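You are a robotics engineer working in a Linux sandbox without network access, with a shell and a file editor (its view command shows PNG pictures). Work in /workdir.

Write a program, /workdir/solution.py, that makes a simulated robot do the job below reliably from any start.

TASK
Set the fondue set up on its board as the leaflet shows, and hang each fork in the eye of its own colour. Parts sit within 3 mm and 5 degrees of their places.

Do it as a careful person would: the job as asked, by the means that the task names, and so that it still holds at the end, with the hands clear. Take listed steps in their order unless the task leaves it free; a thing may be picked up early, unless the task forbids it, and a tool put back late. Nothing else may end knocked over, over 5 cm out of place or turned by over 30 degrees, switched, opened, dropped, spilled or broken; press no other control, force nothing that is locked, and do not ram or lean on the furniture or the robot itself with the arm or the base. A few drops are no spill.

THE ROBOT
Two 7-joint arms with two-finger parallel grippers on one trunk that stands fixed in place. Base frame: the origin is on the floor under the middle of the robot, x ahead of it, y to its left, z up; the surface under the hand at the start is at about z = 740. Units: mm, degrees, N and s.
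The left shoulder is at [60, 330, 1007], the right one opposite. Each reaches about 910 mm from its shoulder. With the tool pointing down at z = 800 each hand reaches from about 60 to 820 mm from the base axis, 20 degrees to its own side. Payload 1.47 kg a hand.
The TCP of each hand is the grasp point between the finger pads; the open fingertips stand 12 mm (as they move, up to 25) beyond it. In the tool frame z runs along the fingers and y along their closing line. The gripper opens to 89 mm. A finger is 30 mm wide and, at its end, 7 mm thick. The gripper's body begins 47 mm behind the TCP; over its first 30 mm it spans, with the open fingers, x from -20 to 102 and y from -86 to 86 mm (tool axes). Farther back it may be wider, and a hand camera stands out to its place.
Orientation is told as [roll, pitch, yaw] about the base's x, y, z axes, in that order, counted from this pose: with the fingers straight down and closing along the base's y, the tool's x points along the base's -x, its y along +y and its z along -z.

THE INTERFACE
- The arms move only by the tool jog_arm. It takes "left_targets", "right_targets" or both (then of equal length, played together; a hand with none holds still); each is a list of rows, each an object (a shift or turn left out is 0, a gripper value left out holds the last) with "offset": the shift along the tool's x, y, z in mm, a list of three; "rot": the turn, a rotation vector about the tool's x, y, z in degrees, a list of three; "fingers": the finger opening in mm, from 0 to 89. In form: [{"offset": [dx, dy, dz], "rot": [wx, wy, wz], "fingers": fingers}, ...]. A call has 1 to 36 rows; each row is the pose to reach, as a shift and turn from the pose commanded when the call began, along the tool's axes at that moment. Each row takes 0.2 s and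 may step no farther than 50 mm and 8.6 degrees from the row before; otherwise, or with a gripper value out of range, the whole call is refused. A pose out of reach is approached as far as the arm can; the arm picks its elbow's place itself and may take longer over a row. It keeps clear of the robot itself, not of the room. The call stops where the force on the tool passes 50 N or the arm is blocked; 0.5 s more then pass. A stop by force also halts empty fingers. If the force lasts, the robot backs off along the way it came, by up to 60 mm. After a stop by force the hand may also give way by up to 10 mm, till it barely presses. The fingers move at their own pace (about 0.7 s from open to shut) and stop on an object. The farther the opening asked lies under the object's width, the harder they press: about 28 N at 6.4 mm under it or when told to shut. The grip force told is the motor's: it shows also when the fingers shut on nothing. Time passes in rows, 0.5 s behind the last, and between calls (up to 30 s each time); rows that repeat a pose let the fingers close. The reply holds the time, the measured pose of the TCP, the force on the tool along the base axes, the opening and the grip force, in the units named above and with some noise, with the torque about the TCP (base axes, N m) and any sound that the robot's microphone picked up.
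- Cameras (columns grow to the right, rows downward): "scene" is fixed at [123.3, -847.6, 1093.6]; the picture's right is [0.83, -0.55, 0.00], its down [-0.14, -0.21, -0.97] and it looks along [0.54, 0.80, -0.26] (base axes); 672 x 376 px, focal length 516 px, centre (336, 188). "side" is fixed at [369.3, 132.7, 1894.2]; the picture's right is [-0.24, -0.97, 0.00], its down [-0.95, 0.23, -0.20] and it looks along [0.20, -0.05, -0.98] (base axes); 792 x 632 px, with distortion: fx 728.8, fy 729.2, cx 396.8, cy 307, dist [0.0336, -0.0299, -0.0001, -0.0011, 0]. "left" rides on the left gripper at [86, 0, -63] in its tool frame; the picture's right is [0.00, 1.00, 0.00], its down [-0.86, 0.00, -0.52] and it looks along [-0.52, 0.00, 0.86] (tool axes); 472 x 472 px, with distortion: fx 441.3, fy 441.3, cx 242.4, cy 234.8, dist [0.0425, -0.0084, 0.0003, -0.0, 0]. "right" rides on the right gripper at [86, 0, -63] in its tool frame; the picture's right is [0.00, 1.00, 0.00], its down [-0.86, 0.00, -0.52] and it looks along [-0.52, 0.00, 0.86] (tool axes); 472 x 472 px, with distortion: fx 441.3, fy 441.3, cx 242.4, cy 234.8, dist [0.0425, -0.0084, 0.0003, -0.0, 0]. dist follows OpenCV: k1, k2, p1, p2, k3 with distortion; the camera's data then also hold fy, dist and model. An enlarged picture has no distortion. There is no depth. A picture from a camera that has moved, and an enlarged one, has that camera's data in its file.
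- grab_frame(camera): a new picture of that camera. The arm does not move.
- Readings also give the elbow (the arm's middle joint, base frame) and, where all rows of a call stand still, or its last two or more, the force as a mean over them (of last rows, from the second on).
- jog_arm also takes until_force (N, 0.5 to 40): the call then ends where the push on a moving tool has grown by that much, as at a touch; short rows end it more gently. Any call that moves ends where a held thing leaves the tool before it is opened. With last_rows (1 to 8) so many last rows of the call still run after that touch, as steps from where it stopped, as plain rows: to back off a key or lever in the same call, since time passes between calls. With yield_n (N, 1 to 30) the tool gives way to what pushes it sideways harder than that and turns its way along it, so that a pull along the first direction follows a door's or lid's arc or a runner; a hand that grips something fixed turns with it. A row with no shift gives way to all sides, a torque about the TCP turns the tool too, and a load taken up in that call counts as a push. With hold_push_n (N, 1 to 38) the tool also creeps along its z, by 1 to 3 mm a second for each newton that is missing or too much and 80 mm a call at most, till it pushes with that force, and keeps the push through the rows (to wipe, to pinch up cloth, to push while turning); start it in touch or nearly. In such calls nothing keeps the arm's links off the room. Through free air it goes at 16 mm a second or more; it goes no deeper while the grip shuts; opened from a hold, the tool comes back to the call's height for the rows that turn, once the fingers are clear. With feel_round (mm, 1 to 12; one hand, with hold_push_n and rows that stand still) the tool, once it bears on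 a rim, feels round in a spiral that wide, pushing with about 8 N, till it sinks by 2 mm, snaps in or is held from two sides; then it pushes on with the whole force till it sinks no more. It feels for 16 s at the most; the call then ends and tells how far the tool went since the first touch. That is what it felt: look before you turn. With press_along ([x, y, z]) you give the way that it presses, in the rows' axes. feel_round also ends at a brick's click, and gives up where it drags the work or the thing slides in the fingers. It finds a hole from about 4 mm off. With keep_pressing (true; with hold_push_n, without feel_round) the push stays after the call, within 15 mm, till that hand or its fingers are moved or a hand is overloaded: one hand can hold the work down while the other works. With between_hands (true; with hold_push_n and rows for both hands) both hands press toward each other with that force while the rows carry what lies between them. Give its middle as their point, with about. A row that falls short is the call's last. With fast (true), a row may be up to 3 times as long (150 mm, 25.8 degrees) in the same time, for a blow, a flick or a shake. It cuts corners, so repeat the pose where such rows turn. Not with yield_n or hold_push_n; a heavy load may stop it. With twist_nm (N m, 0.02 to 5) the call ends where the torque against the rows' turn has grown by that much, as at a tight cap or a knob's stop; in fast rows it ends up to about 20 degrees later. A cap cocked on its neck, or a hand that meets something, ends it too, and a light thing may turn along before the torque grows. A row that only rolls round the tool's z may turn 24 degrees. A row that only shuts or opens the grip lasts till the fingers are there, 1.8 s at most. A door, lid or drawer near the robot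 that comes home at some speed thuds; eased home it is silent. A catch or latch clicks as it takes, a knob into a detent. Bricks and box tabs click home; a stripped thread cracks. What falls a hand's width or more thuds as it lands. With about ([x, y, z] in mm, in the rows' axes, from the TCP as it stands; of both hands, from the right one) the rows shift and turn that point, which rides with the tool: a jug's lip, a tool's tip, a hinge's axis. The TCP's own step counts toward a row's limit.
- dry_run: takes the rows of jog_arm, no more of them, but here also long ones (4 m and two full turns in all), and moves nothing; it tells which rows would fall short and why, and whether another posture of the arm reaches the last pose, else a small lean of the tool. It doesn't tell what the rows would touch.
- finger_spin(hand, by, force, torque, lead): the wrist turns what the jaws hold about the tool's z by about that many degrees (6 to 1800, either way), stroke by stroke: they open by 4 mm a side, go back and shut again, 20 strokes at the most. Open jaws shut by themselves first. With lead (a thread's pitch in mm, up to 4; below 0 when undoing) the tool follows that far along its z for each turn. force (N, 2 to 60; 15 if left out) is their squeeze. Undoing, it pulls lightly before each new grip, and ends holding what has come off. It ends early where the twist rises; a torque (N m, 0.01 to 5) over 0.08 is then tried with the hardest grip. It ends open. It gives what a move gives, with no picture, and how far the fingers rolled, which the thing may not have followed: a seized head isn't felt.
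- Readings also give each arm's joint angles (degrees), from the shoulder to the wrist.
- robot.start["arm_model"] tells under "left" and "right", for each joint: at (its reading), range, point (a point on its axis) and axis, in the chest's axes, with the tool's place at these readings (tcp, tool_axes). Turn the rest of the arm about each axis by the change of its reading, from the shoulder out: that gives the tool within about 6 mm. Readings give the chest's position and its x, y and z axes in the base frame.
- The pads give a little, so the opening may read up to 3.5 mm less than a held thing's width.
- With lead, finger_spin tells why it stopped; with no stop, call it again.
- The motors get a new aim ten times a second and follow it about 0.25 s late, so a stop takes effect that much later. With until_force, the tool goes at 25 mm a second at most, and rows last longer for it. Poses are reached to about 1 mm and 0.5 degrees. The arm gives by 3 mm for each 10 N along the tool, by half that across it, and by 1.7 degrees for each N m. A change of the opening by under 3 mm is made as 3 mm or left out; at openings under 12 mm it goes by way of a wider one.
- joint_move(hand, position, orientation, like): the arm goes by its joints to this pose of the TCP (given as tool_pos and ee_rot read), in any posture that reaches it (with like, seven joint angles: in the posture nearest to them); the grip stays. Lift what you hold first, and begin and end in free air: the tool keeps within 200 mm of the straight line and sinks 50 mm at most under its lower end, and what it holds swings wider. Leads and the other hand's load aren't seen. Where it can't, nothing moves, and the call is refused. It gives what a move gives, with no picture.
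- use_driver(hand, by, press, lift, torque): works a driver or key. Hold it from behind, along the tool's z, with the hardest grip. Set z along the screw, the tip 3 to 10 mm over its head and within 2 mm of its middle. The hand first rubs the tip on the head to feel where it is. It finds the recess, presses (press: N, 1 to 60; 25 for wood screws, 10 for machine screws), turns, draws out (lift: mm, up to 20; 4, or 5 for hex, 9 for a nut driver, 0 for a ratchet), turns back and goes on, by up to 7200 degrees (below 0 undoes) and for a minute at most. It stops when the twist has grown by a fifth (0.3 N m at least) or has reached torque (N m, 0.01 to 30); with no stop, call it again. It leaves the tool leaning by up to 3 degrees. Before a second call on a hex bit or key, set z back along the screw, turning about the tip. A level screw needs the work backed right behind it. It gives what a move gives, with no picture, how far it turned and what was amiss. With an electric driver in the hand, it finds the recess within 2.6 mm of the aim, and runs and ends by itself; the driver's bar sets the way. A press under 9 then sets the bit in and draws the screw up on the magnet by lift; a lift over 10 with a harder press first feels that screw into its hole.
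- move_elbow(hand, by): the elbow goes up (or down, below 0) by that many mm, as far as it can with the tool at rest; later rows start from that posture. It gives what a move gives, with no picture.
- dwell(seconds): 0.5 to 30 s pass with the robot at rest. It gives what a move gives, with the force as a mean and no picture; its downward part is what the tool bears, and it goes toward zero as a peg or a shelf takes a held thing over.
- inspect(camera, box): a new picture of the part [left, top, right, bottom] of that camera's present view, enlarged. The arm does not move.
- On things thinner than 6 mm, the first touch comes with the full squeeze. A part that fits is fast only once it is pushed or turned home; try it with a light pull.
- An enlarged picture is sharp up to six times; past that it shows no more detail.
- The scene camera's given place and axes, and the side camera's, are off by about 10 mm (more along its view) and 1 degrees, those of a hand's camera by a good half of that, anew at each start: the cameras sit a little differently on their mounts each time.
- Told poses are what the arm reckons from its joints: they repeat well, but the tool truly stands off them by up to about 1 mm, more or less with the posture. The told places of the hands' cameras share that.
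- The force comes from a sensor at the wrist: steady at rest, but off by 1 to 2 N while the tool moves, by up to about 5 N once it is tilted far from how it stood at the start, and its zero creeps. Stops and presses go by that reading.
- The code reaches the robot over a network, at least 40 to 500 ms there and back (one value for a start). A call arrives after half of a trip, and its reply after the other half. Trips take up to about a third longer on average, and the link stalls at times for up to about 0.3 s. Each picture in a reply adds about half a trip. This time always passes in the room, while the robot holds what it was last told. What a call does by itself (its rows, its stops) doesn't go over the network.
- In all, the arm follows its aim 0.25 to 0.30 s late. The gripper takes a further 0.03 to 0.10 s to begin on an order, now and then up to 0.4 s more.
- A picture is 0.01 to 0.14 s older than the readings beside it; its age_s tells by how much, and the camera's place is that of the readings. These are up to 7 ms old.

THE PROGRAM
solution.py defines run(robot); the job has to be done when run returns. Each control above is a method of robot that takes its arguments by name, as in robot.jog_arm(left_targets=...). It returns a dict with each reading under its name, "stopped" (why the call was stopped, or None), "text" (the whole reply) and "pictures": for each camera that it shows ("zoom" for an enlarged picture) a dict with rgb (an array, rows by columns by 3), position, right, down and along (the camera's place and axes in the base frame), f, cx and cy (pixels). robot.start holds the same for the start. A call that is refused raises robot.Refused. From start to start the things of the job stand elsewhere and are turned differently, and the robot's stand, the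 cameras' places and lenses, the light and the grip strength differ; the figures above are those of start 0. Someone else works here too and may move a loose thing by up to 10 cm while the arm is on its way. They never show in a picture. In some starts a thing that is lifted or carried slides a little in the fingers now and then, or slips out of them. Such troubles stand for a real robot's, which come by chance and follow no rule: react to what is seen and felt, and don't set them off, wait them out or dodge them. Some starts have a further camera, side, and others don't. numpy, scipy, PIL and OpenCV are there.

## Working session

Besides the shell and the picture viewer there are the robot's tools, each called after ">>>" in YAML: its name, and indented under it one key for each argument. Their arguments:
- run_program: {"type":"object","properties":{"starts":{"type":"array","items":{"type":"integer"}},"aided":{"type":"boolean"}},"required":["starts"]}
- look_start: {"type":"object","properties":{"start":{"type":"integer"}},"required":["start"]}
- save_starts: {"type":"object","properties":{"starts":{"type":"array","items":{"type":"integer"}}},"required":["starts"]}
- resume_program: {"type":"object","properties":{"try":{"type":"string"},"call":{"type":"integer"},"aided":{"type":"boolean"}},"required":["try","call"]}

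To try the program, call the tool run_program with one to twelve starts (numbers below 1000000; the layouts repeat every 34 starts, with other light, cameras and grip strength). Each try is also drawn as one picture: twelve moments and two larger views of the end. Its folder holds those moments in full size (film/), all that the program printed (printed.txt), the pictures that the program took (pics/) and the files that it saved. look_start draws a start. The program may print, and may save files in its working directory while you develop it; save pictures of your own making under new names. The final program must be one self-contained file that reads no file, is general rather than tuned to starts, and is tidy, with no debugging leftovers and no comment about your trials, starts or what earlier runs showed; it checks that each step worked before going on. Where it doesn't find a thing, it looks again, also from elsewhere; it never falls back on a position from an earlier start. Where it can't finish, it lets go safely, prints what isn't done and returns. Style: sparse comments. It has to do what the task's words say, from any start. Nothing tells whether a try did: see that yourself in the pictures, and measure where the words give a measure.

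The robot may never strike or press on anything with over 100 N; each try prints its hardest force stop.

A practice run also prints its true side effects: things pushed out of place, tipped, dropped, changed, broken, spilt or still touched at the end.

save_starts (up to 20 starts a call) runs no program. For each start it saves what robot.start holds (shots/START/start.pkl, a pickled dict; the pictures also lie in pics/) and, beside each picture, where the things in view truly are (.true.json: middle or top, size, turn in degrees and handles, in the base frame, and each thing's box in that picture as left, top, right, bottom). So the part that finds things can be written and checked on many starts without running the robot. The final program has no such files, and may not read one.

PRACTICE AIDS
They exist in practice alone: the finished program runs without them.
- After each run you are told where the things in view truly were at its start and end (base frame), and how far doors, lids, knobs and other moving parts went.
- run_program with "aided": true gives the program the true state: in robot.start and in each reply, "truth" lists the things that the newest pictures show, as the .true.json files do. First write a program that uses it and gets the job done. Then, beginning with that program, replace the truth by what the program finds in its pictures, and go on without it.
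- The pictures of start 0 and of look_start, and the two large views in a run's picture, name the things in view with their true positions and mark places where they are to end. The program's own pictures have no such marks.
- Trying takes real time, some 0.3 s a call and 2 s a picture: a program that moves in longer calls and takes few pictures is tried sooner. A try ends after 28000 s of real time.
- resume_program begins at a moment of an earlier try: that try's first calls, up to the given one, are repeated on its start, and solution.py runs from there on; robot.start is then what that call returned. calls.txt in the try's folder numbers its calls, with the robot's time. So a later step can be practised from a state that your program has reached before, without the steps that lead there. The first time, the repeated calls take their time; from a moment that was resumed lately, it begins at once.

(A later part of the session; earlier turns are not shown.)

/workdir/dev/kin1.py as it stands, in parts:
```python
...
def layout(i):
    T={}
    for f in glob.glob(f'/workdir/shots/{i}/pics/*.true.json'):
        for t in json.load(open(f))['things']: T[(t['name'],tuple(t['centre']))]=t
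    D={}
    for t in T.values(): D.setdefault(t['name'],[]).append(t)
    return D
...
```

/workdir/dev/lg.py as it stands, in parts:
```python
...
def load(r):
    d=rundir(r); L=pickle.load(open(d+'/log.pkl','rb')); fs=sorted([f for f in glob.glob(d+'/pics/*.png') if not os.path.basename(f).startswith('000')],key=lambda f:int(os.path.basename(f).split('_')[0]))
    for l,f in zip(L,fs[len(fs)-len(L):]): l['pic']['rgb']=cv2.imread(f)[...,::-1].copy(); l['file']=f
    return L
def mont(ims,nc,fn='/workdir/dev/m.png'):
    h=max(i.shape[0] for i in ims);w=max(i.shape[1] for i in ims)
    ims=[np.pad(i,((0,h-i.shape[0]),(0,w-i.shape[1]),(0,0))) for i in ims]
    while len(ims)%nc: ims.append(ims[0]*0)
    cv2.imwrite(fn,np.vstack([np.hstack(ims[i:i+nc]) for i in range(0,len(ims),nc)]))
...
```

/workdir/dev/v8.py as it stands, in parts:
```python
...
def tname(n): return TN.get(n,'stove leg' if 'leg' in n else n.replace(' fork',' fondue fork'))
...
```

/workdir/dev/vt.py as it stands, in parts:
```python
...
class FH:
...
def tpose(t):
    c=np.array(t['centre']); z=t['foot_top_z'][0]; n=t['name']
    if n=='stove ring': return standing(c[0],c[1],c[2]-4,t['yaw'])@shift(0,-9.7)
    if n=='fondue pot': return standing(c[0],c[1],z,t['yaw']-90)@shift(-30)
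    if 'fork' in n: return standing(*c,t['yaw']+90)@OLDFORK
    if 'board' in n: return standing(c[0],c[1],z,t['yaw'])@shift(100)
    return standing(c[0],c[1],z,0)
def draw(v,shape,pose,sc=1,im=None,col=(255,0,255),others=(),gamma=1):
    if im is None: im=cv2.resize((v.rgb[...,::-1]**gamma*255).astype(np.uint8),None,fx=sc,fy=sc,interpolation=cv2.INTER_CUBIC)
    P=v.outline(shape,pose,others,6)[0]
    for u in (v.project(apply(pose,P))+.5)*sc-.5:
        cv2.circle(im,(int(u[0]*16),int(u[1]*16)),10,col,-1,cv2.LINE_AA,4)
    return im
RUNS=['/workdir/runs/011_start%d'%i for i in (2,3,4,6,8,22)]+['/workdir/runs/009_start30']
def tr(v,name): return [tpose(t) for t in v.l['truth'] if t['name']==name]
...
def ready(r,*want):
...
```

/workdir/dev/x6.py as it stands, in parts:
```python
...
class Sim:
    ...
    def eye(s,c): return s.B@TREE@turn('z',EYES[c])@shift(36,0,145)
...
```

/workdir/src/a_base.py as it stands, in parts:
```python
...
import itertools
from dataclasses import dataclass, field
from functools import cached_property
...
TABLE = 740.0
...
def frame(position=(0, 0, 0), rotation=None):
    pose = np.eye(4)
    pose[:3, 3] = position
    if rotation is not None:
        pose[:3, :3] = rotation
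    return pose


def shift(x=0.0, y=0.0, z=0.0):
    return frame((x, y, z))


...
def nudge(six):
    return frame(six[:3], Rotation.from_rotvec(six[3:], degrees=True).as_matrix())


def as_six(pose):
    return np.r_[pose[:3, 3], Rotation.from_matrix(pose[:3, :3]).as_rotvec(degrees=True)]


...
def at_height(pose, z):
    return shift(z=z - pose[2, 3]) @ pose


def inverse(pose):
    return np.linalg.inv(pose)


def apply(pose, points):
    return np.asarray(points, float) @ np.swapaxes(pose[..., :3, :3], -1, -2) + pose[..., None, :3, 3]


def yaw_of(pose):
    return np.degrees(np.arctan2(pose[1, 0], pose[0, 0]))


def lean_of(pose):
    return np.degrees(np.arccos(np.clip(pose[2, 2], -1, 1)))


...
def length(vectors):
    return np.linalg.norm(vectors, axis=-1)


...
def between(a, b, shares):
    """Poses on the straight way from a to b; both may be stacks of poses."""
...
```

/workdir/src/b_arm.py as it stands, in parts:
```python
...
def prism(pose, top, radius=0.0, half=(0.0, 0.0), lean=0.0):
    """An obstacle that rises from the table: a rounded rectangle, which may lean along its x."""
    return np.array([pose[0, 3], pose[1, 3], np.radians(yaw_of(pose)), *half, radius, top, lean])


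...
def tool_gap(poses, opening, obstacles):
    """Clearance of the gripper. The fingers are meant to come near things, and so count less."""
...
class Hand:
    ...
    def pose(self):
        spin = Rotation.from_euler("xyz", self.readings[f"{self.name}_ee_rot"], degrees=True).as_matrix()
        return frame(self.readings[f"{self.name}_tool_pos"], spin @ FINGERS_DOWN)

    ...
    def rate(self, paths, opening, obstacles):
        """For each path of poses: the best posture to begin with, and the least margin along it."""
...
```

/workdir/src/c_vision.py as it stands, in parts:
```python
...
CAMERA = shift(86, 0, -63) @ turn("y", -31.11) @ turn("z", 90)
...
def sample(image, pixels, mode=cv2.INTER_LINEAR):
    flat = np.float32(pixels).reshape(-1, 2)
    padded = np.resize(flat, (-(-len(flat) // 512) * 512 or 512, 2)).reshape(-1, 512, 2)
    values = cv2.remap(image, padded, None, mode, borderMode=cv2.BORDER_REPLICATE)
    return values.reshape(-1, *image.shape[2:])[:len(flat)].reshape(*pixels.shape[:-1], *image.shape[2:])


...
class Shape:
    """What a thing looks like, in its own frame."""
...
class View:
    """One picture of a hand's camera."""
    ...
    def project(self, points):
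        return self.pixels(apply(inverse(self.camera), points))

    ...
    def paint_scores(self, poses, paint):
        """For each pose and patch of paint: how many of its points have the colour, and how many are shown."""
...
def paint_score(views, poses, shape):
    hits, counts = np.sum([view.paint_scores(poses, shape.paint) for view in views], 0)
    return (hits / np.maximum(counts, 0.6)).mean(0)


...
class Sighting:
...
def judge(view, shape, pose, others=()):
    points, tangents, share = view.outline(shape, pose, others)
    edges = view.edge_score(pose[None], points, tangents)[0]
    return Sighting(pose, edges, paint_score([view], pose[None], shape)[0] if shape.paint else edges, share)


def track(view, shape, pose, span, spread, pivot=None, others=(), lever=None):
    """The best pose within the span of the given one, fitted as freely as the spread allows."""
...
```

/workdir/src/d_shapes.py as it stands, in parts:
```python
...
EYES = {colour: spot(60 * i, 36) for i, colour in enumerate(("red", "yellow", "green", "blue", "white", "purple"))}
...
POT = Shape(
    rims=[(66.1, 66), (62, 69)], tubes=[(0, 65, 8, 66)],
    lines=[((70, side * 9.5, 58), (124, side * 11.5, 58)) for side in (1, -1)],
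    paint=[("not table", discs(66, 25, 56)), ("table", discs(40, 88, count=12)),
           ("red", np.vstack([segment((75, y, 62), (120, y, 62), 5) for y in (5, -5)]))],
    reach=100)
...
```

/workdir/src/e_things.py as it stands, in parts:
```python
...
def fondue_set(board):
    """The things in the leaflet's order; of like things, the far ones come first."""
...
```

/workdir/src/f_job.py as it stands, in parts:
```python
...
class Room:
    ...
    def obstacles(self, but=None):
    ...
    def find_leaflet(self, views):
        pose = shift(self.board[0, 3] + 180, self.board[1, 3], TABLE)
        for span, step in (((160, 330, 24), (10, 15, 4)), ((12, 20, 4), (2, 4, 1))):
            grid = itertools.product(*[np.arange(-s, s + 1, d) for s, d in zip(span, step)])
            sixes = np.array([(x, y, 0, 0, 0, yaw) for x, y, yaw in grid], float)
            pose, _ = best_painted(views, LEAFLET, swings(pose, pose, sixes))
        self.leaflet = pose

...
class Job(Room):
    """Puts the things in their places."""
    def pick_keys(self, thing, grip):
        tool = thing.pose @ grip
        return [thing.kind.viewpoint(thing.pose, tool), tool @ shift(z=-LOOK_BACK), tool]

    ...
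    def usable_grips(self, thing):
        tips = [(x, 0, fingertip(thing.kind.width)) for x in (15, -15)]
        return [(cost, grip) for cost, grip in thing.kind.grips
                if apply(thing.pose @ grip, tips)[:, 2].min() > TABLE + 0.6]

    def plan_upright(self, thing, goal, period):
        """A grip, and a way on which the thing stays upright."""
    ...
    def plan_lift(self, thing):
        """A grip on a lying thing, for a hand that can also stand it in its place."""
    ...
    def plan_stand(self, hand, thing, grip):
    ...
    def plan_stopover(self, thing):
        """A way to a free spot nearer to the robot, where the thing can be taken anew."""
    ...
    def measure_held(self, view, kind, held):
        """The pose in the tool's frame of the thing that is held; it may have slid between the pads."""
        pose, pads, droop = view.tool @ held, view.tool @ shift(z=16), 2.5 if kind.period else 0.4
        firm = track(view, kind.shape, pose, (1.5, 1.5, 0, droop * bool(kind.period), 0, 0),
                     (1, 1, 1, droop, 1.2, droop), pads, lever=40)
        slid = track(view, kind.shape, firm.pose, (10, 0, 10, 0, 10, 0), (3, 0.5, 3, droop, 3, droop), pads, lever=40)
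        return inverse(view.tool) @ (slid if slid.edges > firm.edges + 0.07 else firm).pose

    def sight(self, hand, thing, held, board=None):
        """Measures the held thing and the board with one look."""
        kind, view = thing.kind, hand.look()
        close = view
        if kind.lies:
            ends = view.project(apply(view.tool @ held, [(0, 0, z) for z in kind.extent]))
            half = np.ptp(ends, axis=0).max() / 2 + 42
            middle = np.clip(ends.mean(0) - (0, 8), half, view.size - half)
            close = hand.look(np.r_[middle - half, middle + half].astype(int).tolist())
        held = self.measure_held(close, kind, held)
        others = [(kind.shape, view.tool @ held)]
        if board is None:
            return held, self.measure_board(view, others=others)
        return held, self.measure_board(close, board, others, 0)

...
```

```bash
cd /workdir/dev; cat > v17.py <<'E'
from vt import *
import sys
D=[(r,v) for r in RUNS[:6] for v in ready(r,'hover pot','lift pot') if tr(v,'fondue pot')]
ims=[]
for name,rims in (('A',[(66.1,66),(62,69),(60,19)]),('B',[(66.1,66),(62.5,68.3),(60,19)]),('C',[(62.5,68.3),(60,19)])):
  P=Shape(rims=rims,tubes=[(0,59.3,21,66),(0,65,62,66)],lines=POT.lines,reach=100); print(name)
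  for r,v in D:
    nom=v.tool@v.l['extra']['held']; tc=np.array([t for t in v.l['truth'] if t['name']=='fondue pot'][0]['centre'])
    s=track(v,P,nom,(1.5,1.5,0,5,0,0),(1,1,1,2.5,1.2,2.5),v.tool@shift(z=16),lever=60)
    pads=v.tool@shift(z=16); six=as_six(inverse(pads)@s.pose@inverse(nom)@pads)
    print(r[-7:],v.tag[:4],'%.2f'%s.edges,six,'nom err',(apply(nom,[(30,0,34.5)])[0]-tc).round(1),'fit err',(apply(s.pose,[(30,0,34.5)])[0]-tc).round(1))
    if name=='B' and 'hover' in v.tag: ims.append(draw(v,P,s.pose,1.3))
mont(ims,3)
E
OMP_NUM_THREADS=1 python v17.py
```

```text
A
_start2 lift 0.38 [-1.51  1.49  0.05 -5.    0.03 -0.09] nom err [ 0.  -3.6 -0.4] fit err [-3.4 -2.7  2. ]
_start2 hove 0.37 [-0.97  0.68 -0.05 -1.84 -0.05 -0.3 ] nom err [3.6 0.6 0.5] fit err [ 3.5 -1.1  1.4]
_start3 lift 0.41 [-0.02  1.32  0.23  1.84 -0.22  0.02] nom err [-0.1  0.8 -0.5] fit err [-0.1  0.1  0.9]
_start3 hove 0.65 [ 0.29  1.4   0.24  1.62 -0.39 -0.36] nom err [ 0.6 -0.6 -1.4] fit err [ 0.9  0.1 -0.3]
_start4 lift 0.46 [-1.16 -0.18 -0.14 -1.25 -0.26  0.04] nom err [ 0.4 -0.5 -0.7] fit err [-0.5 -1.4  0.6]
_start4 hove 0.63 [-1.13 -0.18 -0.18 -1.32 -0.15 -0.08] nom err [-1.3  0.5 -0.3] fit err [-0.1  0.6  1.2]
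_start6 lift 0.44 [-1.53  0.74 -0.34  1.68 -0.11 -0.13] nom err [ 1.3  2.1 -0.7] fit err [0.8 0.4 1.5]
_start6 hove 0.48 [-1.59 -0.86  0.32 -2.62 -0.15 -0.44] nom err [-1.   0.3  1.5] fit err [ 0.9 -0.6 -1.9]
_start8 lift 0.42 [-0.74  0.28 -0.04  0.89 -0.06  0.08] nom err [ 0.8  1.8 -0.3] fit err [0.1 1.7 0.6]
_start8 hove 0.59 [-0.4   0.36  0.16  0.82  0.01 -0.17] nom err [-0.4 -0.1  0.4] fit err [ 0.2 -0.1  1.1]
start22 lift 0.39 [0.8  0.98 0.09 1.33 0.21 0.19] nom err [-1.6  0.2 -1.7] fit err [-0.5 -0.5  0. ]
start22 hove 0.55 [1.17 0.93 0.   1.31 0.3  0.07] nom err [ 1.3  2.2 -0.4] fit err [0.2 1.1 1.3]
B
_start2 lift 0.37 [-1.5   1.52  0.02 -4.94 -0.   -0.03] nom err [ 0.  -3.6 -0.4] fit err [-3.4 -2.7  2. ]
_start2 hove 0.37 [-1.04  1.01 -0.   -1.41 -0.13  0.12] nom err [3.6 0.6 0.5] fit err [ 3.5 -1.3  1. ]
_start3 lift 0.52 [ 0.31  1.33  0.18  1.82 -0.34 -0.28] nom err [-0.1  0.8 -0.5] fit err [-0.2  0.2  0.9]
_start3 hove 0.78 [ 0.29  1.35  0.4   1.59 -0.4  -0.4 ] nom err [ 0.6 -0.6 -1.4] fit err [ 0.9 -0.  -0.5]
_start4 lift 0.57 [-1.16 -0.22 -0.03 -1.31 -0.23  0.09] nom err [ 0.4 -0.5 -0.7] fit err [-0.6 -1.4  0.6]
_start4 hove 0.74 [-1.13 -0.18 -0.12 -1.3  -0.19 -0.07] nom err [-1.3  0.5 -0.3] fit err [-0.1  0.6  1.1]
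_start6 lift 0.58 [-1.55  0.71 -0.24  1.48 -0.28 -0.2 ] nom err [ 1.3  2.1 -0.7] fit err [0.7 0.3 1.1]
_start6 hove 0.51 [ 1.44  0.76  0.13  2.26 -0.52 -0.14] nom err [-1.   0.3  1.5] fit err [-2.   0.6  3.7]
_start8 lift 0.51 [-0.75  0.24 -0.06  0.81 -0.07  0.07] nom err [ 0.8  1.8 -0.3] fit err [0.1 1.7 0.5]
_start8 hove 0.70 [-0.4   0.35  0.08  0.82  0.03 -0.17] nom err [-0.4 -0.1  0.4] fit err [ 0.2 -0.1  1.2]
start22 lift 0.56 [ 1.12  0.87  0.02  1.18 -0.02 -0.04] nom err [-1.6  0.2 -1.7] fit err [-0.7 -0.5 -0. ]
start22 hove 0.68 [ 1.16  0.9  -0.04  1.23  0.22  0.08] nom err [ 1.3  2.2 -0.4] fit err [0.2 1.1 1.3]
C
_start2 lift 0.69 [-1.06  0.93  0.02 -1.32 -0.17  0.18] nom err [ 0.  -3.6 -0.4] fit err [-1.8 -3.1 -0. ]
_start2 hove 0.57 [-1.03  1.09  0.01 -1.35 -0.11  0.11] nom err [3.6 0.6 0.5] fit err [ 3.6 -1.3  1. ]
_start3 lift 0.45 [ 1.47  1.64  0.06  4.72 -0.14 -0.14] nom err [-0.1  0.8 -0.5] fit err [1.2 0.7 4.2]
_start3 hove 0.82 [ 0.67  2.01  0.11  2.71 -0.33 -0.41] nom err [ 0.6 -0.6 -1.4] fit err [0.5 0.4 0.9]
_start4 lift 0.60 [-0.76 -0.93 -0.05 -2.86 -0.07  0.05] nom err [ 0.4 -0.5 -0.7] fit err [-0.3 -0.9  2.3]
_start4 hove 0.77 [-0.74 -0.93  0.05 -2.93  0.02 -0.02] nom err [-1.3  0.5 -0.3] fit err [-0.6  0.4  2.7]
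_start6 lift 0.66 [-1.49  1.46 -0.21  3.05 -0.14  0.19] nom err [ 1.3  2.1 -0.7] fit err [1.4 0.6 2.9]
_start6 hove 0.51 [-1.55 -0.12  0.15 -1.46 -0.28 -0.11] nom err [-1.   0.3  1.5] fit err [ 0.8  0.  -0.6]
_start8 lift 0.54 [-0.04  0.98 -0.    2.22 -0.25 -0.13] nom err [ 0.8  1.8 -0.3] fit err [0.5 1.5 1.8]
_start8 hove 0.71 [-0.35  1.02  0.04  2.12  0.39 -0.08] nom err [-0.4 -0.1  0.4] fit err [-0.1  0.3  2.7]
start22 lift 0.56 [ 1.51  1.71  0.1   2.87  0.4  -0.16] nom err [-1.6  0.2 -1.7] fit err [-0.3 -0.9  2.2]
start22 hove 0.78 [ 1.51  1.55 -0.2   2.52 -0.29  0.31] nom err [ 1.3  2.2 -0.4] fit err [-0.2  0.9  3.4]
```

View /workdir/dev/m.png

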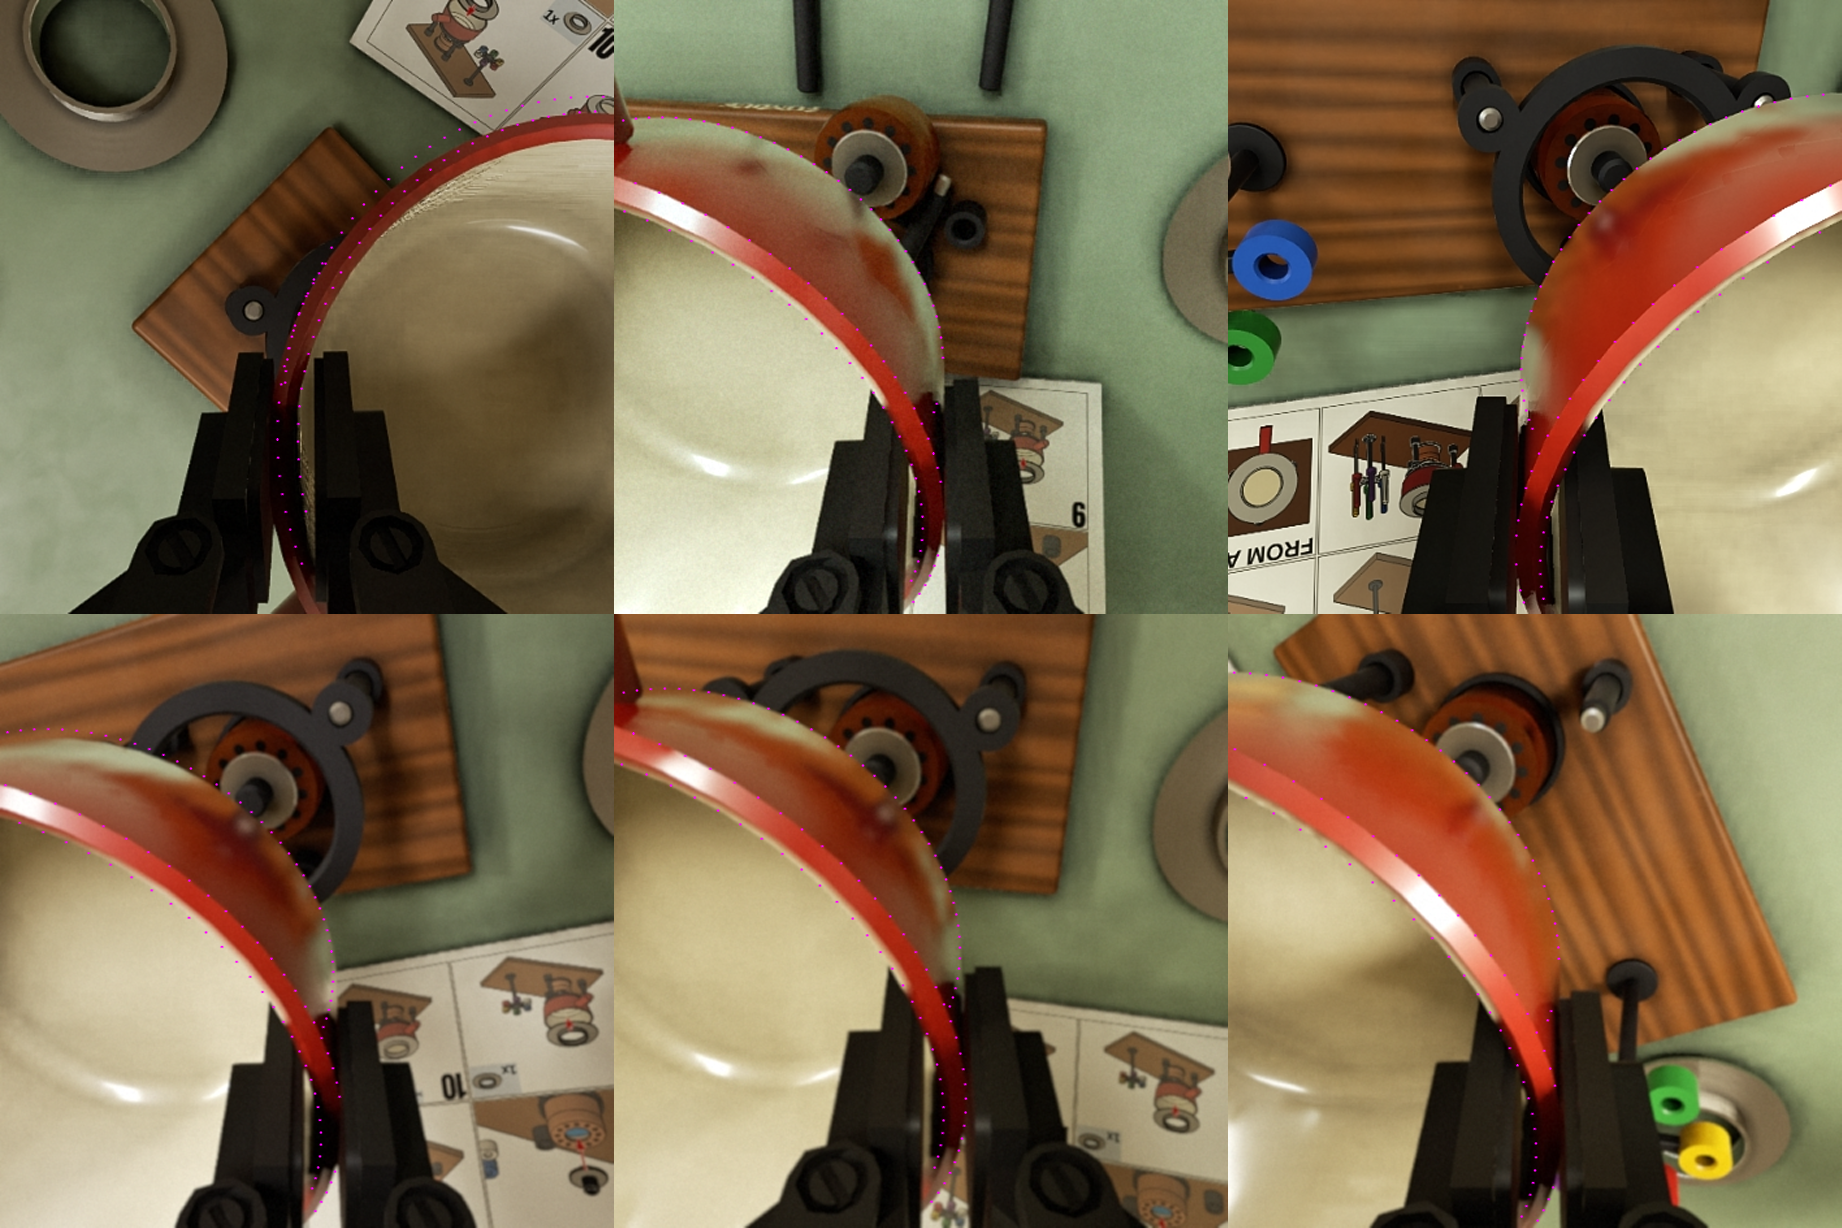

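```bash
cd /workdir; python - <<'E'
p='src/d_shapes.py'; s=open(p).read()
s=s.replace("rims=[(66.1, 66), (62, 69)], tubes=[(0, 65, 8, 66)],","rims=[(66.1, 66), (62.3, 68.5), (60, 19)], tubes=[(0, 59.3, 15, 66), (0, 65, 62, 66)],")
s=s.replace("(0, 59.3, 15, 66)","(0, 59.3, 21, 66)")
open(p,'w').write(s)
p='src/c_vision.py'; s=open(p).read()
s=s.replace('''    return Sighting(pose, edges, paint_score([view], pose[None], shape)[0] if shape.paint else edges, share)
''','''    if not shape.paint:
        return Sighting(pose, edges, 1.0, share)
    hits, counts = view.paint_scores(pose[None], shape.paint)
    return Sighting(pose, edges, hits.sum() / max(counts.sum(), 0.5), share)
''')
open(p,'w').write(s)
p='src/f_job.py'; s=open(p).read()
old=s[s.index('        pose, pads, droop = view.tool'):s.index('    def sight(')]
new='''        shape, pads, droop = replace(kind.shape, paint=[]), view.tool @ shift(z=16), 2.5 if kind.period else 0.4
        firm = track(view, shape, view.tool @ held, (2, 1.5, 2, 3 * bool(kind.period), 0, 0),
                     (1, 1, 1, droop, 1.2, droop), pads, lever=50)
        slid = track(view, shape, firm.pose, (10, 0, 10, 0, 10, 0), (3, 0.5, 3, droop, 3, droop), pads, lever=50)
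        return inverse(view.tool) @ (slid if slid.edges > firm.edges + 0.1 else firm).pose

'''
s=s.replace(old,new); open(p,'w').write(s)
p='src/a_base.py'; s=open(p).read()
s=s.replace("import dataclass, field","import dataclass, field, replace"); open(p,'w').write(s)
E
cd dev; cat > v18.py <<'E'
from vt import *
import vt,sys,collections
from v8 import room
rng=np.random.default_rng(0)
LAST=[]
_t=vt.track
def trk(*a,**k): s=_t(*a,**k); LAST.append(s); return s
vt.track=trk
R=collections.defaultdict(list)
for r in RUNS:
    V=ready(r,'hover','sightz'); J=Job.__new__(Job); things=fondue_set(np.eye(4))
    for v in V:
        tag,part=v.tag.split(); key=part.rstrip('012')
        if (key in EYES)!=(tag=='sightz') or not any(k in key for k in sys.argv[1].split(',')+['@']) and not(key in EYES and 'fork' in sys.argv[1]): continue
        k=[t for t in things if key in t.name][0].kind; held=v.l['extra']['held']
        if key in EYES and abs(held[:3,:3]@[0,0,1]@(v.tool[2,:3]))<.5: held=held@OLDFORK
        low=shift(z=k.extent[0]); h=J.measure_held(v,k,held); a,b=LAST[-2:]
        d=lambda x,y: length((inverse(y@low)@x@low)[:2,3])
        es=[]
        for n in range(4):
            six=np.array([rng.uniform(-5,5),0,rng.uniform(-5,5),0,rng.uniform(-5,5)*(n%2),0]); p=shift(z=16)
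            es.append(d(J.measure_held(v,k,p@nudge(six)@inverse(p)@held),h))
        R['fork' if key in EYES else key].append('%s %.2f/%.2f %.1f[%s]'%(r[-2:],a.edges,b.edges,d(h,held),' '.join('%.0f'%e for e in es)))
for k,l in R.items(): print(k,' | '.join(l))
E
(OMP_NUM_THREADS=1 python v18.py fork > o1.txt &); OMP_NUM_THREADS=1 python v18.py bowl,tin,cover,snuffer,leg,ring,pot,guard; sleep 20; cat o1.txt
```

```text
bowl t2 0.77/0.77 0.8[0 0 0 3] | t3 0.80/0.80 0.6[0 0 0 1] | t4 0.74/0.69 1.1[1 1 1 3] | t6 0.77/0.77 0.6[0 0 0 0] | t8 0.73/0.72 0.9[0 1 0 0] | 22 0.79/0.79 0.5[1 0 0 0]
tin t2 0.86/0.86 0.8[0 0 0 0] | t3 0.92/0.92 0.4[0 0 1 0] | t4 0.91/0.91 0.8[7 0 0 0] | t6 0.86/0.86 0.4[0 0 0 0] | t8 0.79/0.79 0.5[0 0 0 0] | 22 0.85/0.85 0.9[0 0 0 0]
cover t2 0.81/0.81 0.7[0 0 0 0] | t3 0.84/0.83 0.3[0 0 0 0] | t4 0.80/0.80 0.7[0 1 0 0] | t6 0.82/0.82 1.0[0 0 0 0] | t8 0.79/0.79 0.5[1 0 0 1] | 22 0.71/0.71 0.6[0 0 0 0]
snuffer t2 0.64/0.65 0.6[0 1 0 1] | t3 0.67/0.67 0.2[1 0 0 1] | t4 0.57/0.58 0.8[0 1 0 1] | t6 0.58/0.59 0.3[0 1 0 0] | t8 0.68/0.68 0.5[1 0 0 0] | 22 0.63/0.63 2.5[0 0 2 1]
leg t2 0.66/0.68 0.4[0 0 0 0] | t2 0.72/0.70 0.3[0 1 2 0] | t2 0.71/0.71 0.3[1 1 1 0] | t3 0.66/0.66 0.7[0 0 1 1] | t3 0.72/0.72 0.2[1 0 1 0] | t3 0.63/0.67 0.2[4 5 4 2] | t4 0.56/0.56 0.9[0 0 0 0] | t4 0.73/0.73 0.4[0 0 0 0] | t4 0.82/0.75 1.0[0 2 1 1] | t6 0.79/0.75 1.0[0 0 0 0] | t6 0.72/0.71 0.5[0 0 0 0] | t6 0.73/0.73 0.5[0 1 0 1] | t8 0.59/0.59 0.5[0 0 2 0] | t8 0.52/0.53 1.2[1 3 1 1] | t8 0.78/0.71 0.3[0 0 0 2] | 22 0.53/0.55 2.4[0 0 0 2] | 22 0.68/0.68 2.5[0 1 0 1] | 22 0.68/0.69 2.5[0 1 1 2]
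ring t2 0.57/0.57 1.0[0 2 0 1] | t3 0.69/0.69 0.9[0 0 0 0] | t4 0.70/0.70 1.0[1 1 0 0] | t6 0.65/0.67 0.7[0 0 0 0] | t8 0.68/0.68 1.4[1 0 0 0]
pot t2 0.41/0.49 2.6[1 1 9 4] | t3 0.72/0.73 0.7[0 2 3 1] | t4 0.67/0.66 2.2[1 3 1 3] | t6 0.52/0.55 2.8[3 6 1 2] | t8 0.68/0.66 0.8[4 2 1 2] | 22 0.65/0.64 1.5[3 1 3 1]
guard t2 0.70/0.70 1.0[0 4 0 4] | t3 0.66/0.65 0.6[0 0 3 0] | t4 0.65/0.67 0.6[4 0 1 0] | t6 0.77/0.78 1.0[1 1 4 0] | t8 0.58/0.58 0.5[0 2 0 3] | 22 0.61/0.61 0.6[0 3 0 3]
fork t2 0.67/0.67 0.5[0 0 0 0] | t2 0.63/0.64 0.8[0 0 0 0] | t2 0.68/0.68 0.7[0 0 0 0] | t2 0.61/0.61 0.7[0 0 0 1] | t2 0.69/0.69 0.7[0 0 0 0] | t3 0.64/0.64 0.5[0 0 0 0] | t3 0.67/0.67 0.5[1 0 0 0] | t3 0.63/0.64 0.4[0 0 4 0] | t3 0.70/0.70 0.6[0 0 1 0] | t3 0.61/0.61 0.4[0 0 0 0] | t3 0.68/0.68 0.7[0 0 1 0] | t4 0.60/0.61 0.3[0 0 0 0] | t4 0.63/0.63 0.7[0 0 2 0] | t4 0.60/0.62 1.2[0 0 0 1] | t4 0.47/0.50 0.8[1 1 1 2] | t4 0.63/0.63 1.2[0 0 0 0] | t4 0.62/0.64 1.0[0 5 0 1] | t6 0.73/0.73 1.0[0 0 0 0] | t6 0.67/0.68 1.0[1 0 1 0] | t6 0.70/0.70 0.8[0 1 0 0] | t6 0.75/0.75 1.1[0 0 0 0] | t6 0.66/0.66 0.9[0 0 0 0] | t6 0.73/0.73 1.2[0 0 0 0] | t8 0.70/0.70 0.6[0 0 0 0] | t8 0.65/0.65 0.6[0 0 0 43] | t8 0.69/0.69 0.1[0 0 0 0] | t8 0.67/0.67 0.6[0 1 0 0] | t8 0.61/0.60 1.1[0 0 0 43] | t8 0.66/0.67 0.2[0 0 0 0] | 22 0.62/0.69 1.5[2 1 0 1] | 22 0.53/0.60 1.8[0 1 0 1] | 22 0.58/0.65 2.5[1 1 0 6] | 22 0.55/0.63 2.0[1 0 1 1] | 22 0.56/0.65 1.9[0 1 1 1] | 22 0.57/0.65 2.0[1 1 0 0]
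```

```bash
cd /workdir/dev; cat t6.py | head -50; python - <<'E'
import json
print(json.load(open('/workdir/shots/7/pics/000_scene.true.json')).keys())
E
```

```text
import sys,time; sys.path[:0]=['.','dev']
from solution import *
from kin1 import layout
import pickle
for i in eval(sys.argv[1]):
    S=pickle.load(open(f'shots/{i}/start.pkl','rb')); D=layout(i); tr=[t for v in D.values() for t in v]
    L,R=Hand(None,S,'left'),Hand(None,S,'right'); s=Sim(tr); out=[]; t0=time.time()
    for n in ORDER:
        if n not in s.P: continue
        p=s.plan((L,R),n)
        out.append(n[:4]+(':NONE' if p is None else ':%s%.0f/%.0f'%(p.hand.name[0],180-lean_of(p.choice[0]),p.margin))); s.P[n]=s.seat(n); s.done.add(n)
    u=s.eye('red')[:2,3]-R.shoulder[:2]
    for c in sorted(EYES,key=lambda c:-s.eye(c)[:2,3]@u):
        if c not in s.P: continue
        p,q=s.planfork((L,R),c); out.append(c[0]+(':NONE' if p is None else ':%s%.0f'%(p.hand.name[0],p.margin)+(',NONE' if q is None else ',%d/%.0f'%(q.choice,q.margin)))); s.P[c]=s.eye(c); s.done.add(c)
    print(i,' '.join(out),'%.0fs'%(time.time()-t0),flush=True)
dict_keys(['time_s', 'things'])
```

```bash
cd /workdir/dev; grep -n -i "leaf" x6.py | head; cat > t7.py <<'E'
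from vt import *
from kin1 import layout
from v8 import tname
import pickle
class Rb: pass
def make(i):
    r=Rb(); r.start=pickle.load(open(f'/workdir/shots/{i}/start.pkl','rb')); J=Job(r); D=layout(i); J.board=tpose(D['fondue board'][0]); J.things=fondue_set(J.board); J.surveyed=True
    # leaflet from the fixed cameras
    vs=[]
    for c in ('side','scene'):
        if c in r.start['pictures']:
            h=FH('x'); h.gap=89; p=r.start['pictures'][c]; R=np.transpose([p[k] for k in('right','down','along')]); h.pose=frame(p['position'],Rotation.from_matrix(R).as_matrix())@inverse(CAMERA)
            v=View(p,h); v.maps[h.mount.tobytes()]=np.full((400,400),1e4,np.float32); u=v.project(apply(J.board,[(x,y,0) for x in range(-350,200,20) for y in(-130,-150,-170,-200)])); m=np.median(sample(v.rgb,u),0); h.balance=np.float32(np.array([.86,1,.72])*m[1]/m); vs.append(v)
    J.find_leaflet(vs[:1])
    F={c:tpose(D[c+' fondue fork'][0]) for c in EYES if c+' fondue fork' in D}; F['purple']=between(F['red'],F['green'],[.5])[0]
    legs=[tpose(t) for t in D['stove leg']]
    for t in J.things:
        t.looks=t.kind.rests[0][1]
        t.pose=F[t.name.split()[0]] if 'fork' in t.name else legs.pop() if 'leg' in t.name else tpose(D[tname(t.name)][0])
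        if 'leg' in t.name: t.holder=[prism(t.pose,TABLE+25,28)]
        if 'ring' in t.name: t.holder=[prism(t.pose,TABLE+12,half=(58,19))]
    return J
if __name__=='__main__':
  for i in eval(sys.argv[1]):
    J=make(i); out=[]; t0=time.time()
    for t in J.things:
        k=t.kind; n=t.name.split()[0 if k.lies else -1][:3]
        if k.lies:
            p=J.plan_lift(t); q=p and J.plan_stand(p.hand,t,p.choice[0])
            out.append(n+(':NONE' if p is None else ':%s%.0f,%.0f'%(p.hand.name[0],p.margin,q.margin)))
        else:
            p=J.plan_upright(t,J.board@t.place,k.period)
            if p is None:
                try:
                    p=J.plan_stopover(t); t.pose=at_height(p.choice[1][-1],TABLE); n+='(STOP %s%.0f)'%(p.hand.name[0],p.margin); p=J.plan_upright(t,J.board@t.place,k.period)
                except Setback: n+='(NOSTOP)'
            out.append(n+(':NONE' if p is None else ':%s%.0f/%.0f'%(p.hand.name[0],180-lean_of(p.choice[0]),p.margin)))
        t.pose=None; t.sits=t.place
    print(i,(J.leaflet[:2,3]-(J.board@shift(-100))[:2,3]).round(),'%.0f'%yaw_of(J.leaflet),' '.join(out),'%.0fs'%(time.time()-t0),flush=True)
E
export OMP_NUM_THREADS=1; (python t7.py "range(0,17)" > o1.txt 2>&1 &) ; timeout 560 python t7.py "range(17,34)" > o2.txt 2>&1; cat o1.txt o2.txt
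```

```text
0 [202.  98.] -14 bow:l0/30 tin:l10/30 cov:l12/30 snu:r12/30 1:r24/30 2:r24/30 3:r12/27 rin:l12/25 pot:l10/30 gua:l20/30 gre:r23,30 yel:l24,30 blu:l21,30 red:l23,30 whi:l30,30 pur:r30,30 6s
1 [198. -25.] -7 bow:l0/27 tin:l0/30 cov:l0/30 snu:r0/30 1:r12/30 2:r12/30 3:r12/30 rin:l0/24 pot:l10/30 gua:l0/30 gre:r23,30 yel:r23,30 blu:l23,30 red:l23,30 whi:l30,30 pur:r30,30 7s
2 [207.  -9.] 18 bow:l12/30 tin:l10/30 cov:l12/30 snu:r12/30 1:r24/30 2:r12/30 3:r12/30 rin:l24/25 pot:l31/30 gua:l20/30 gre:r23,30 yel:l22,21 blu:r21,30 red:r23,30 whi:r15,30 pur:r30,30 6s
3 [175. -18.] 3 bow:l0/30 tin:l10/30 cov:l0/30 snu:r12/30 1:r24/30 2:r12/30 3:r12/29 rin:l12/25 pot:l10/30 gua:l20/30 gre:r23,30 yel:r25,30 blu:l23,30 red:r13,30 whi:l30,30 pur:r21,30 6s
4 [168.   5.] 1 bow:l0/30 tin:l0/30 cov:l0/30 snu:r12/30 1:r24/30 2:r24/30 3:r12/30 rin:l12/25 pot:l10/30 gua:l0/30 gre:r22,30 yel:l24,30 blu:l24,30 red:l22,30 whi:l30,30 pur:l30,30 7s
5 [156. -96.] 9 bow:l0/30 tin:l0/30 cov:l0/30 snu:r0/30 1:r12/30 2:r12/30 3:r12/30 rin:l0/24 pot:l10/30 gua:l0/30 gre:r22,30 yel:l24,30 blu:l23,30 red:r19,30 whi:l30,30 pur:r25,30 6s
6 [168.  24.] 4 bow:l0/30 tin:l0/30 cov:l0/30 snu:r24/30 1:l48/30 2:r36/30 3:r24/30 rin:l0/24 pot:l10/30 gua:l10/30 gre:NONE yel:r21,30 blu:l24,30 red:l24,30 whi:l30,30 pur:l30,30 6s
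7 [201.  31.] 15 bow:l0/30 tin:l0/30 cov:l0/30 snu:r36/29 1:r24/30 2:r12/30 3:r12/30 rin:l0/24 pot:l10/30 gua:l10/30 gre:r23,30 yel:l23,29 blu:r20,30 red:r23,30 whi:l29,30 pur:r30,30 5s
8 [190.  84.] -1 bow:l0/30 tin:l10/30 cov:l0/30 snu:r0/30 1:r12/30 2:r12/30 3:r12/30 rin:r0/24 pot:l10/30 gua:l10/30 gre:r24,30 yel:NONE blu:r15,30 red:r20,30 whi:r17,30 pur:r24,30 6s
9 [225. -36.] -11 bow:l0/29 tin:l0/30 cov:l0/30 snu:r12/30 1:r24/30 2:r12/30 3:r12/30 rin:l12/25 pot:l10/30 gua:l10/30 gre:r23,30 yel:l25,30 blu:r23,30 red:r24,30 whi:l30,30 pur:r29,30 5s
10 [218. -89.] 14 bow:l0/29 tin:l0/30 cov:l0/30 snu:r12/30 1:r24/30 2:r12/30 3:r12/30 rin:l12/25 pot:l10/30 gua:l10/30 gre:r25,30 yel:r21,30 blu:r24,30 red:r25,30 whi:r30,30 pur:r30,30 6s
11 [177. 106.] 10 bow:l0/28 tin:l0/30 cov:l0/30 snu:r0/30 1:r12/30 2:r12/30 3:r12/30 rin:l12/25 pot:l10/30 gua:l10/30 gre:r14,30 yel:l24,30 blu:l21,30 red:l24,30 whi:l30,30 pur:r23,30 5s
12 [219.  27.] 16 bow:l0/26 tin:l0/30 cov:l0/30 snu:r36/30 1:r36/30 2:r24/30 3:r12/30 rin:l0/24 pot:l10/30 gua:l10/30 gre:r16,30 yel:l23,30 blu:l23,30 red:l23,30 whi:l30,30 pur:l26,30 6s
13 [204. -71.] -5 bow:l0/30 tin:l10/30 cov:l0/30 snu:r12/30 1:r24/30 2:r12/30 3:r12/30 rin:l12/25 pot(STOP l30):l10/30 gua:l20/30 gre:r24,30 yel:l24,30 blu:r21,30 red:r24,30 whi:r30,30 pur:r30,30 6s
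14 [193. -24.] -16 bow:l0/30 tin:l0/30 cov:l0/30 snu:r24/30 1:r24/30 2:r24/30 3:r12/30 rin:l0/24 pot:l18/30 gua:l0/30 gre:r23,30 yel:l23,30 blu:r22,30 red:r23,30 whi:l30,30 pur:r25,30 6s
15 [140. -25.] -1 bow:l12/30 tin:l20/30 cov:l12/30 snu:r24/30 1:r36/30 2:r24/30 3:r24/30 rin:l24/20 pot:l18/30 gua:l20/30 gre:r22,30 yel:r25,30 blu:r22,30 red:r22,30 whi:r30,30 pur:r30,30 5s
16 [120. 125.] 2 bow:l0/28 tin:l0/30 cov:l0/30 snu:r12/30 1:r24/30 2:r12/30 3:r12/27 rin:l0/24 pot:l10/30 gua:l10/30 gre:r24,30 yel:r24,30 blu:r22,30 red:r24,30 whi:r30,30 pur:r30,30 6s
17 [161. 120.] 11 bow:l0/30 tin:l0/30 cov:l0/30 snu:r12/30 1:r12/30 2:r12/30 3:r12/30 rin:l0/24 pot:l10/30 gua:l0/30 gre:r23,30 yel:l21,28 blu:l24,30 red:l23,30 whi:l30,30 pur:r23,30 7s
18 [171. 150.] -10 bow:l0/30 tin:l0/30 cov:l0/30 snu:r24/30 1:r24/30 2:r12/30 3:r12/30 rin:l12/25 pot:l10/30 gua:l10/30 gre:r23,30 yel:l23,30 blu:r24,30 red:r23,30 whi:l30,30 pur:r30,30 5s
19 [128. -36.] -5 bow:l12/30 tin:l10/30 cov:l12/30 snu:r12/30 1:r24/29 2:r12/30 3:r12/30 rin:l24/25 pot:l18/30 gua:l20/30 gre:r23,30 yel:r23,30 blu:r23,30 red:r23,30 whi:r30,30 pur:r30,30 5s
20 [143.  95.] -10 bow:l0/29 tin:l0/30 cov:l0/30 snu:r36/30 1:r24/30 2:r24/30 3:r12/30 rin:l0/24 pot:l18/17 gua:l0/30 gre:r24,30 yel:l23,29 blu:l22,30 red:r23,30 whi:l30,30 pur:r30,30 6s
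21 [117. -55.] 24 bow:l0/30 tin:l10/30 cov:l0/30 snu:r0/30 1:r12/30 2:r12/30 3:r12/30 rin:l0/24 pot:l10/30 gua:l10/30 gre:r22,30 yel:l23,30 blu:r20,30 red:r22,30 whi:r13,30 pur:r17,30 6s
22 [147. -35.] 0 bow:l12/30 tin:l20/30 cov:r12/30 snu:r24/30 1:r24/30 2:r12/30 3:r12/30 rin:l24/25 pot:l31/30 gua:l20/30 pur:r21,30 whi:l23,30 red:r19,30 blu:r15,30 yel:l30,30 gre:r26,30 6s
23 [184. -17.] -1 bow:l0/29 tin:l0/30 cov:l0/30 snu:r36/30 1:r24/30 2:r12/30 3:r12/30 rin:l0/24 pot:l10/30 gua:l0/30 gre:r21,30 yel:l24,30 blu:l24,30 red:l22,30 whi:l30,30 pur:r22,30 6s
24 [206.  35.] 2 bow:r0/30 tin:l0/30 cov:l0/30 snu:r24/30 1:r12/30 2:r12/30 3:r12/30 rin:l0/24 pot:l10/29 gua:l0/30 gre:r25,30 yel:r22,30 blu:l22,30 red:r10,30 whi:l30,30 pur:r30,28 6s
25 [ 299. -123.] 12 bow:l0/30 tin:l0/30 cov:l0/30 snu:r0/30 1:r12/30 2:r12/30 3:r12/30 rin:l0/24 pot:l10/30 gua:l0/30 gre:r25,30 yel:l24,30 blu:l21,30 red:r23,30 whi:l30,30 pur:r29,30 6s
26 [150.  87.] -10 bow:l0/30 tin:l0/30 cov:l0/30 snu:r36/24 1:r24/30 2:r24/30 3:r12/30 rin:l0/24 pot:l10/30 gua:l10/30 gre:r23,30 yel:r21,30 blu:r25,30 red:r23,30 whi:r30,30 pur:r30,30 5s
27 [253. -40.] -1 bow:l0/28 tin:l0/30 cov:l0/30 snu:r24/30 1:r12/29 2:r12/30 3:r12/30 rin:l0/24 pot:l10/30 gua:l10/30 gre:r23,30 yel:l23,30 blu:r7,30 red:r23,30 whi:l28,30 pur:r30,30 6s
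28 [138. 144.] 0 bow:l0/30 tin:r0/30 cov:r0/30 snu:r24/26 1:r12/30 2:r12/30 3:r12/30 rin:l12/25 pot:l10/30 gua:l20/30 gre:r21,30 yel:l21,29 blu:r20,30 red:r22,30 whi:r12,30 pur:r14,28 6s
29 [116.  24.] -2 bow:l0/30 tin:l0/30 cov:l0/30 snu:r24/30 1:r24/26 2:r24/30 3:l24/30 rin:l0/24 pot:l10/30 gua:l0/30 gre:l23,30 yel:r23,30 blu:l23,30 red:l23,30 whi:r25,30 pur:l30,30 6s
30 [229. -21.] -11 bow:l0/30 tin:l0/30 cov:l0/30 snu:r0/30 1:r12/30 2:r12/30 3:r12/30 rin:l0/24 pot:l10/28 gua:l0/30 gre:r14,30 yel:r24,30 blu:l22,30 red:l24,30 whi:l30,30 pur:l30,30 7s
31 [ 182. -110.] -11 bow:l0/30 tin:l0/30 cov:l0/30 snu:r24/30 1:r36/30 2:r24/30 3:r12/30 rin:l12/25 pot(STOP l30):l10/30 gua:l10/30 gre:r24,30 yel:l25,30 blu:l22,30 red:r24,30 whi:l30,30 pur:r30,30 7s
32 [225.  70.] 11 bow:l0/26 tin:l0/30 cov:l0/30 snu:r0/30 1:r12/30 2:r12/30 3:r12/30 rin:l0/24 pot:l10/30 gua:l0/30 gre:r23,30 yel:l24,30 blu:l21,30 red:l24,30 whi:l30,29 pur:l23,30 6s
33 [170. -22.] -13 bow:l0/30 tin:l10/30 cov:l0/30 snu:r24/30 1:r36/30 2:r24/30 3:r12/29 rin:l0/24 pot:l18/30 gua:l10/30 gre:r24,30 yel:l24,30 blu:l21,30 red:r12,30 whi:l30,30 pur:r15,30 5s
```

```bash
cd /workdir/dev; cat > t8.py <<'E'
from t7 import *
for i,c in ((6,'green'),(8,'yellow'),(27,'blue'),(24,'red')):
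    J=make(i)
    for t in J.things:
        if c in t.name: break
        t.pose=None; t.sits=t.place
    print(i,c,t.pose[:3,3],np.degrees(np.arctan2(-t.pose[1,2],-t.pose[0,2])),'board',J.board[:3,3],yaw_of(J.board),'leaflet',J.leaflet[:2,3])
    ob=J.obstacles(but=t)
    for h in J.hands:
        for cost,g in J.usable_grips(t):
            keys=np.array(J.pick_keys(t,g)+[shift(z=190)@t.pose@g]); 
            m=[h.rate(k[None,None],22,ob)[1][0] for k in keys]
            print(h.name,'%.1f'%cost,'tilt %.0f'%(180-lean_of(keys[2])),keys[2,:3,3],'gap',tool_gap(keys,22,ob),'stretch',length(apply(keys,[(0,0,-247)])[:,0]-h.shoulder).round(),'marg',np.array(m),'path',h.rate(keys[None],22,ob)[1])
        q=J.plan_stand(h,t,g); print('   stand',q and q.margin)
E
OMP_NUM_THREADS=1 python t8.py | cut -c1-220 | head -32
```

```text
6 green [ 497. -304.  761.] 5.0 board [675.  -4. 740.] -91.0 leaflet [845. 120.]
left 0.2 tilt 30 [ 468. -307.  779.] gap [242. 136.  10. 324.] stretch [706. 698. 707. 729.] marg [27. 30. 25. -1.] path [-1.]
left 5.7 tilt 30 [ 468. -307.  785.] gap [242. 145.  24. 332.] stretch [706. 699. 707. 730.] marg [27. 30. 26. -1.] path [-1.]
left 4.2 tilt 26 [ 470. -306.  779.] gap [253. 151.  11. 332.] stretch [714. 705. 713. 736.] marg [20. 28. 21. -1.] path [-1.]
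left 9.7 tilt 26 [ 470. -306.  785.] gap [253. 159.  24. 340.] stretch [714. 706. 713. 738.] marg [20. 27. 21. -1.] path [-1.]
left 4.2 tilt 34 [ 466. -307.  779.] gap [230. 121.  10. 315.] stretch [699. 692. 702. 722.] marg [30. 30. 29. 10.] path [11.]
left 9.7 tilt 34 [ 466. -307.  785.] gap [230. 129.  23. 323.] stretch [699. 692. 702. 723.] marg [30. 30. 29.  7.] path [8.]
   stand 30.0
right 0.2 tilt 30 [ 468. -307.  779.] gap [242. 136.  10. 324.] stretch [276. 254. 285. 335.] marg [30. 14. 30. 30.] path [-1.]
right 5.7 tilt 30 [ 468. -307.  785.] gap [242. 145.  24. 332.] stretch [276. 255. 285. 338.] marg [30. 16. 30. 30.] path [-1.]
right 4.2 tilt 26 [ 470. -306.  779.] gap [253. 151.  11. 332.] stretch [300. 277. 302. 354.] marg [30. 30. 26. 30.] path [-1.]
right 9.7 tilt 26 [ 470. -306.  785.] gap [253. 159.  24. 340.] stretch [300. 279. 302. 357.] marg [30. 30. 22. 30.] path [-1.]
right 4.2 tilt 34 [ 466. -307.  779.] gap [230. 121.  10. 315.] stretch [253. 232. 269. 316.] marg [30. 17. 30. 30.] path [-1.]
right 9.7 tilt 34 [ 466. -307.  785.] gap [230. 129.  23. 323.] stretch [253. 233. 269. 319.] marg [30. 17. 30. 30.] path [-1.]
   stand 30.0
8 yellow [ 468. -371.  761.] -4.0 board [ 610. -200.  740.] -90.0 leaflet [800. -16.]
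left 0.2 tilt 30 [ 439. -369.  779.] gap [242. 136.  11. 320.] stretch [732. 724. 736. 757.] marg [-1.  1. -1. -1.] path [-1.]
left 5.7 tilt 30 [ 439. -369.  785.] gap [242. 145.  24. 325.] stretch [732. 724. 736. 758.] marg [-1.  2. -1. -1.] path [-1.]
left 4.2 tilt 26 [ 441. -369.  779.] gap [253. 151.  11. 316.] stretch [742. 733. 743. 766.] marg [-1. -1. -1. -1.] path [-1.]
left 9.7 tilt 26 [ 441. -369.  785.] gap [253. 159.  24. 321.] stretch [742. 733. 743. 767.] marg [-1. -1. -1. -1.] path [-1.]
left 4.2 tilt 34 [ 437. -369.  779.] gap [230. 121.  10. 315.] stretch [723. 716. 730. 748.] marg [ 7. 17. -1. -1.] path [-1.]
left 9.7 tilt 34 [ 437. -369.  785.] gap [230. 129.  23. 322.] stretch [723. 716. 730. 750.] marg [ 7. 17. -1. -1.] path [-1.]
   stand 30.0
right 0.2 tilt 30 [ 439. -369.  779.] gap [242. 136.  11. 320.] stretch [252. 227. 258. 312.] marg [30. 17. 30. 30.] path [13.]
right 5.7 tilt 30 [ 439. -369.  785.] gap [242. 145.  24. 325.] stretch [252. 229. 258. 315.] marg [30. 17. 30. 30.] path [19.]
right 4.2 tilt 26 [ 441. -369.  779.] gap [253. 151.  11. 316.] stretch [275. 251. 275. 331.] marg [30. 30. 18. 30.] path [0.]
right 9.7 tilt 26 [ 441. -369.  785.] gap [253. 159.  24. 321.] stretch [275. 252. 275. 334.] marg [30. 30. 17. 30.] path [0.]
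right 4.2 tilt 34 [ 437. -369.  779.] gap [230. 121.  10. 315.] stretch [228. 205. 242. 293.] marg [30. 24. 22. 30.] path [0.]
right 9.7 tilt 34 [ 437. -369.  785.] gap [230. 129.  23. 322.] stretch [228. 206. 241. 296.] marg [30. 22. 19. 30.] path [0.]
   stand 30.0
27 blue [ 535. -301.  761.] 2.0 board [ 626. -109.  740.] -93.0 leaflet [884. -49.]
left 0.2 tilt 30 [ 506. -302.  779.] gap [242. 136.  10. 297.] stretch [709. 701. 713. 735.] marg [25. 30. 19. -1.] path [-1.]
```

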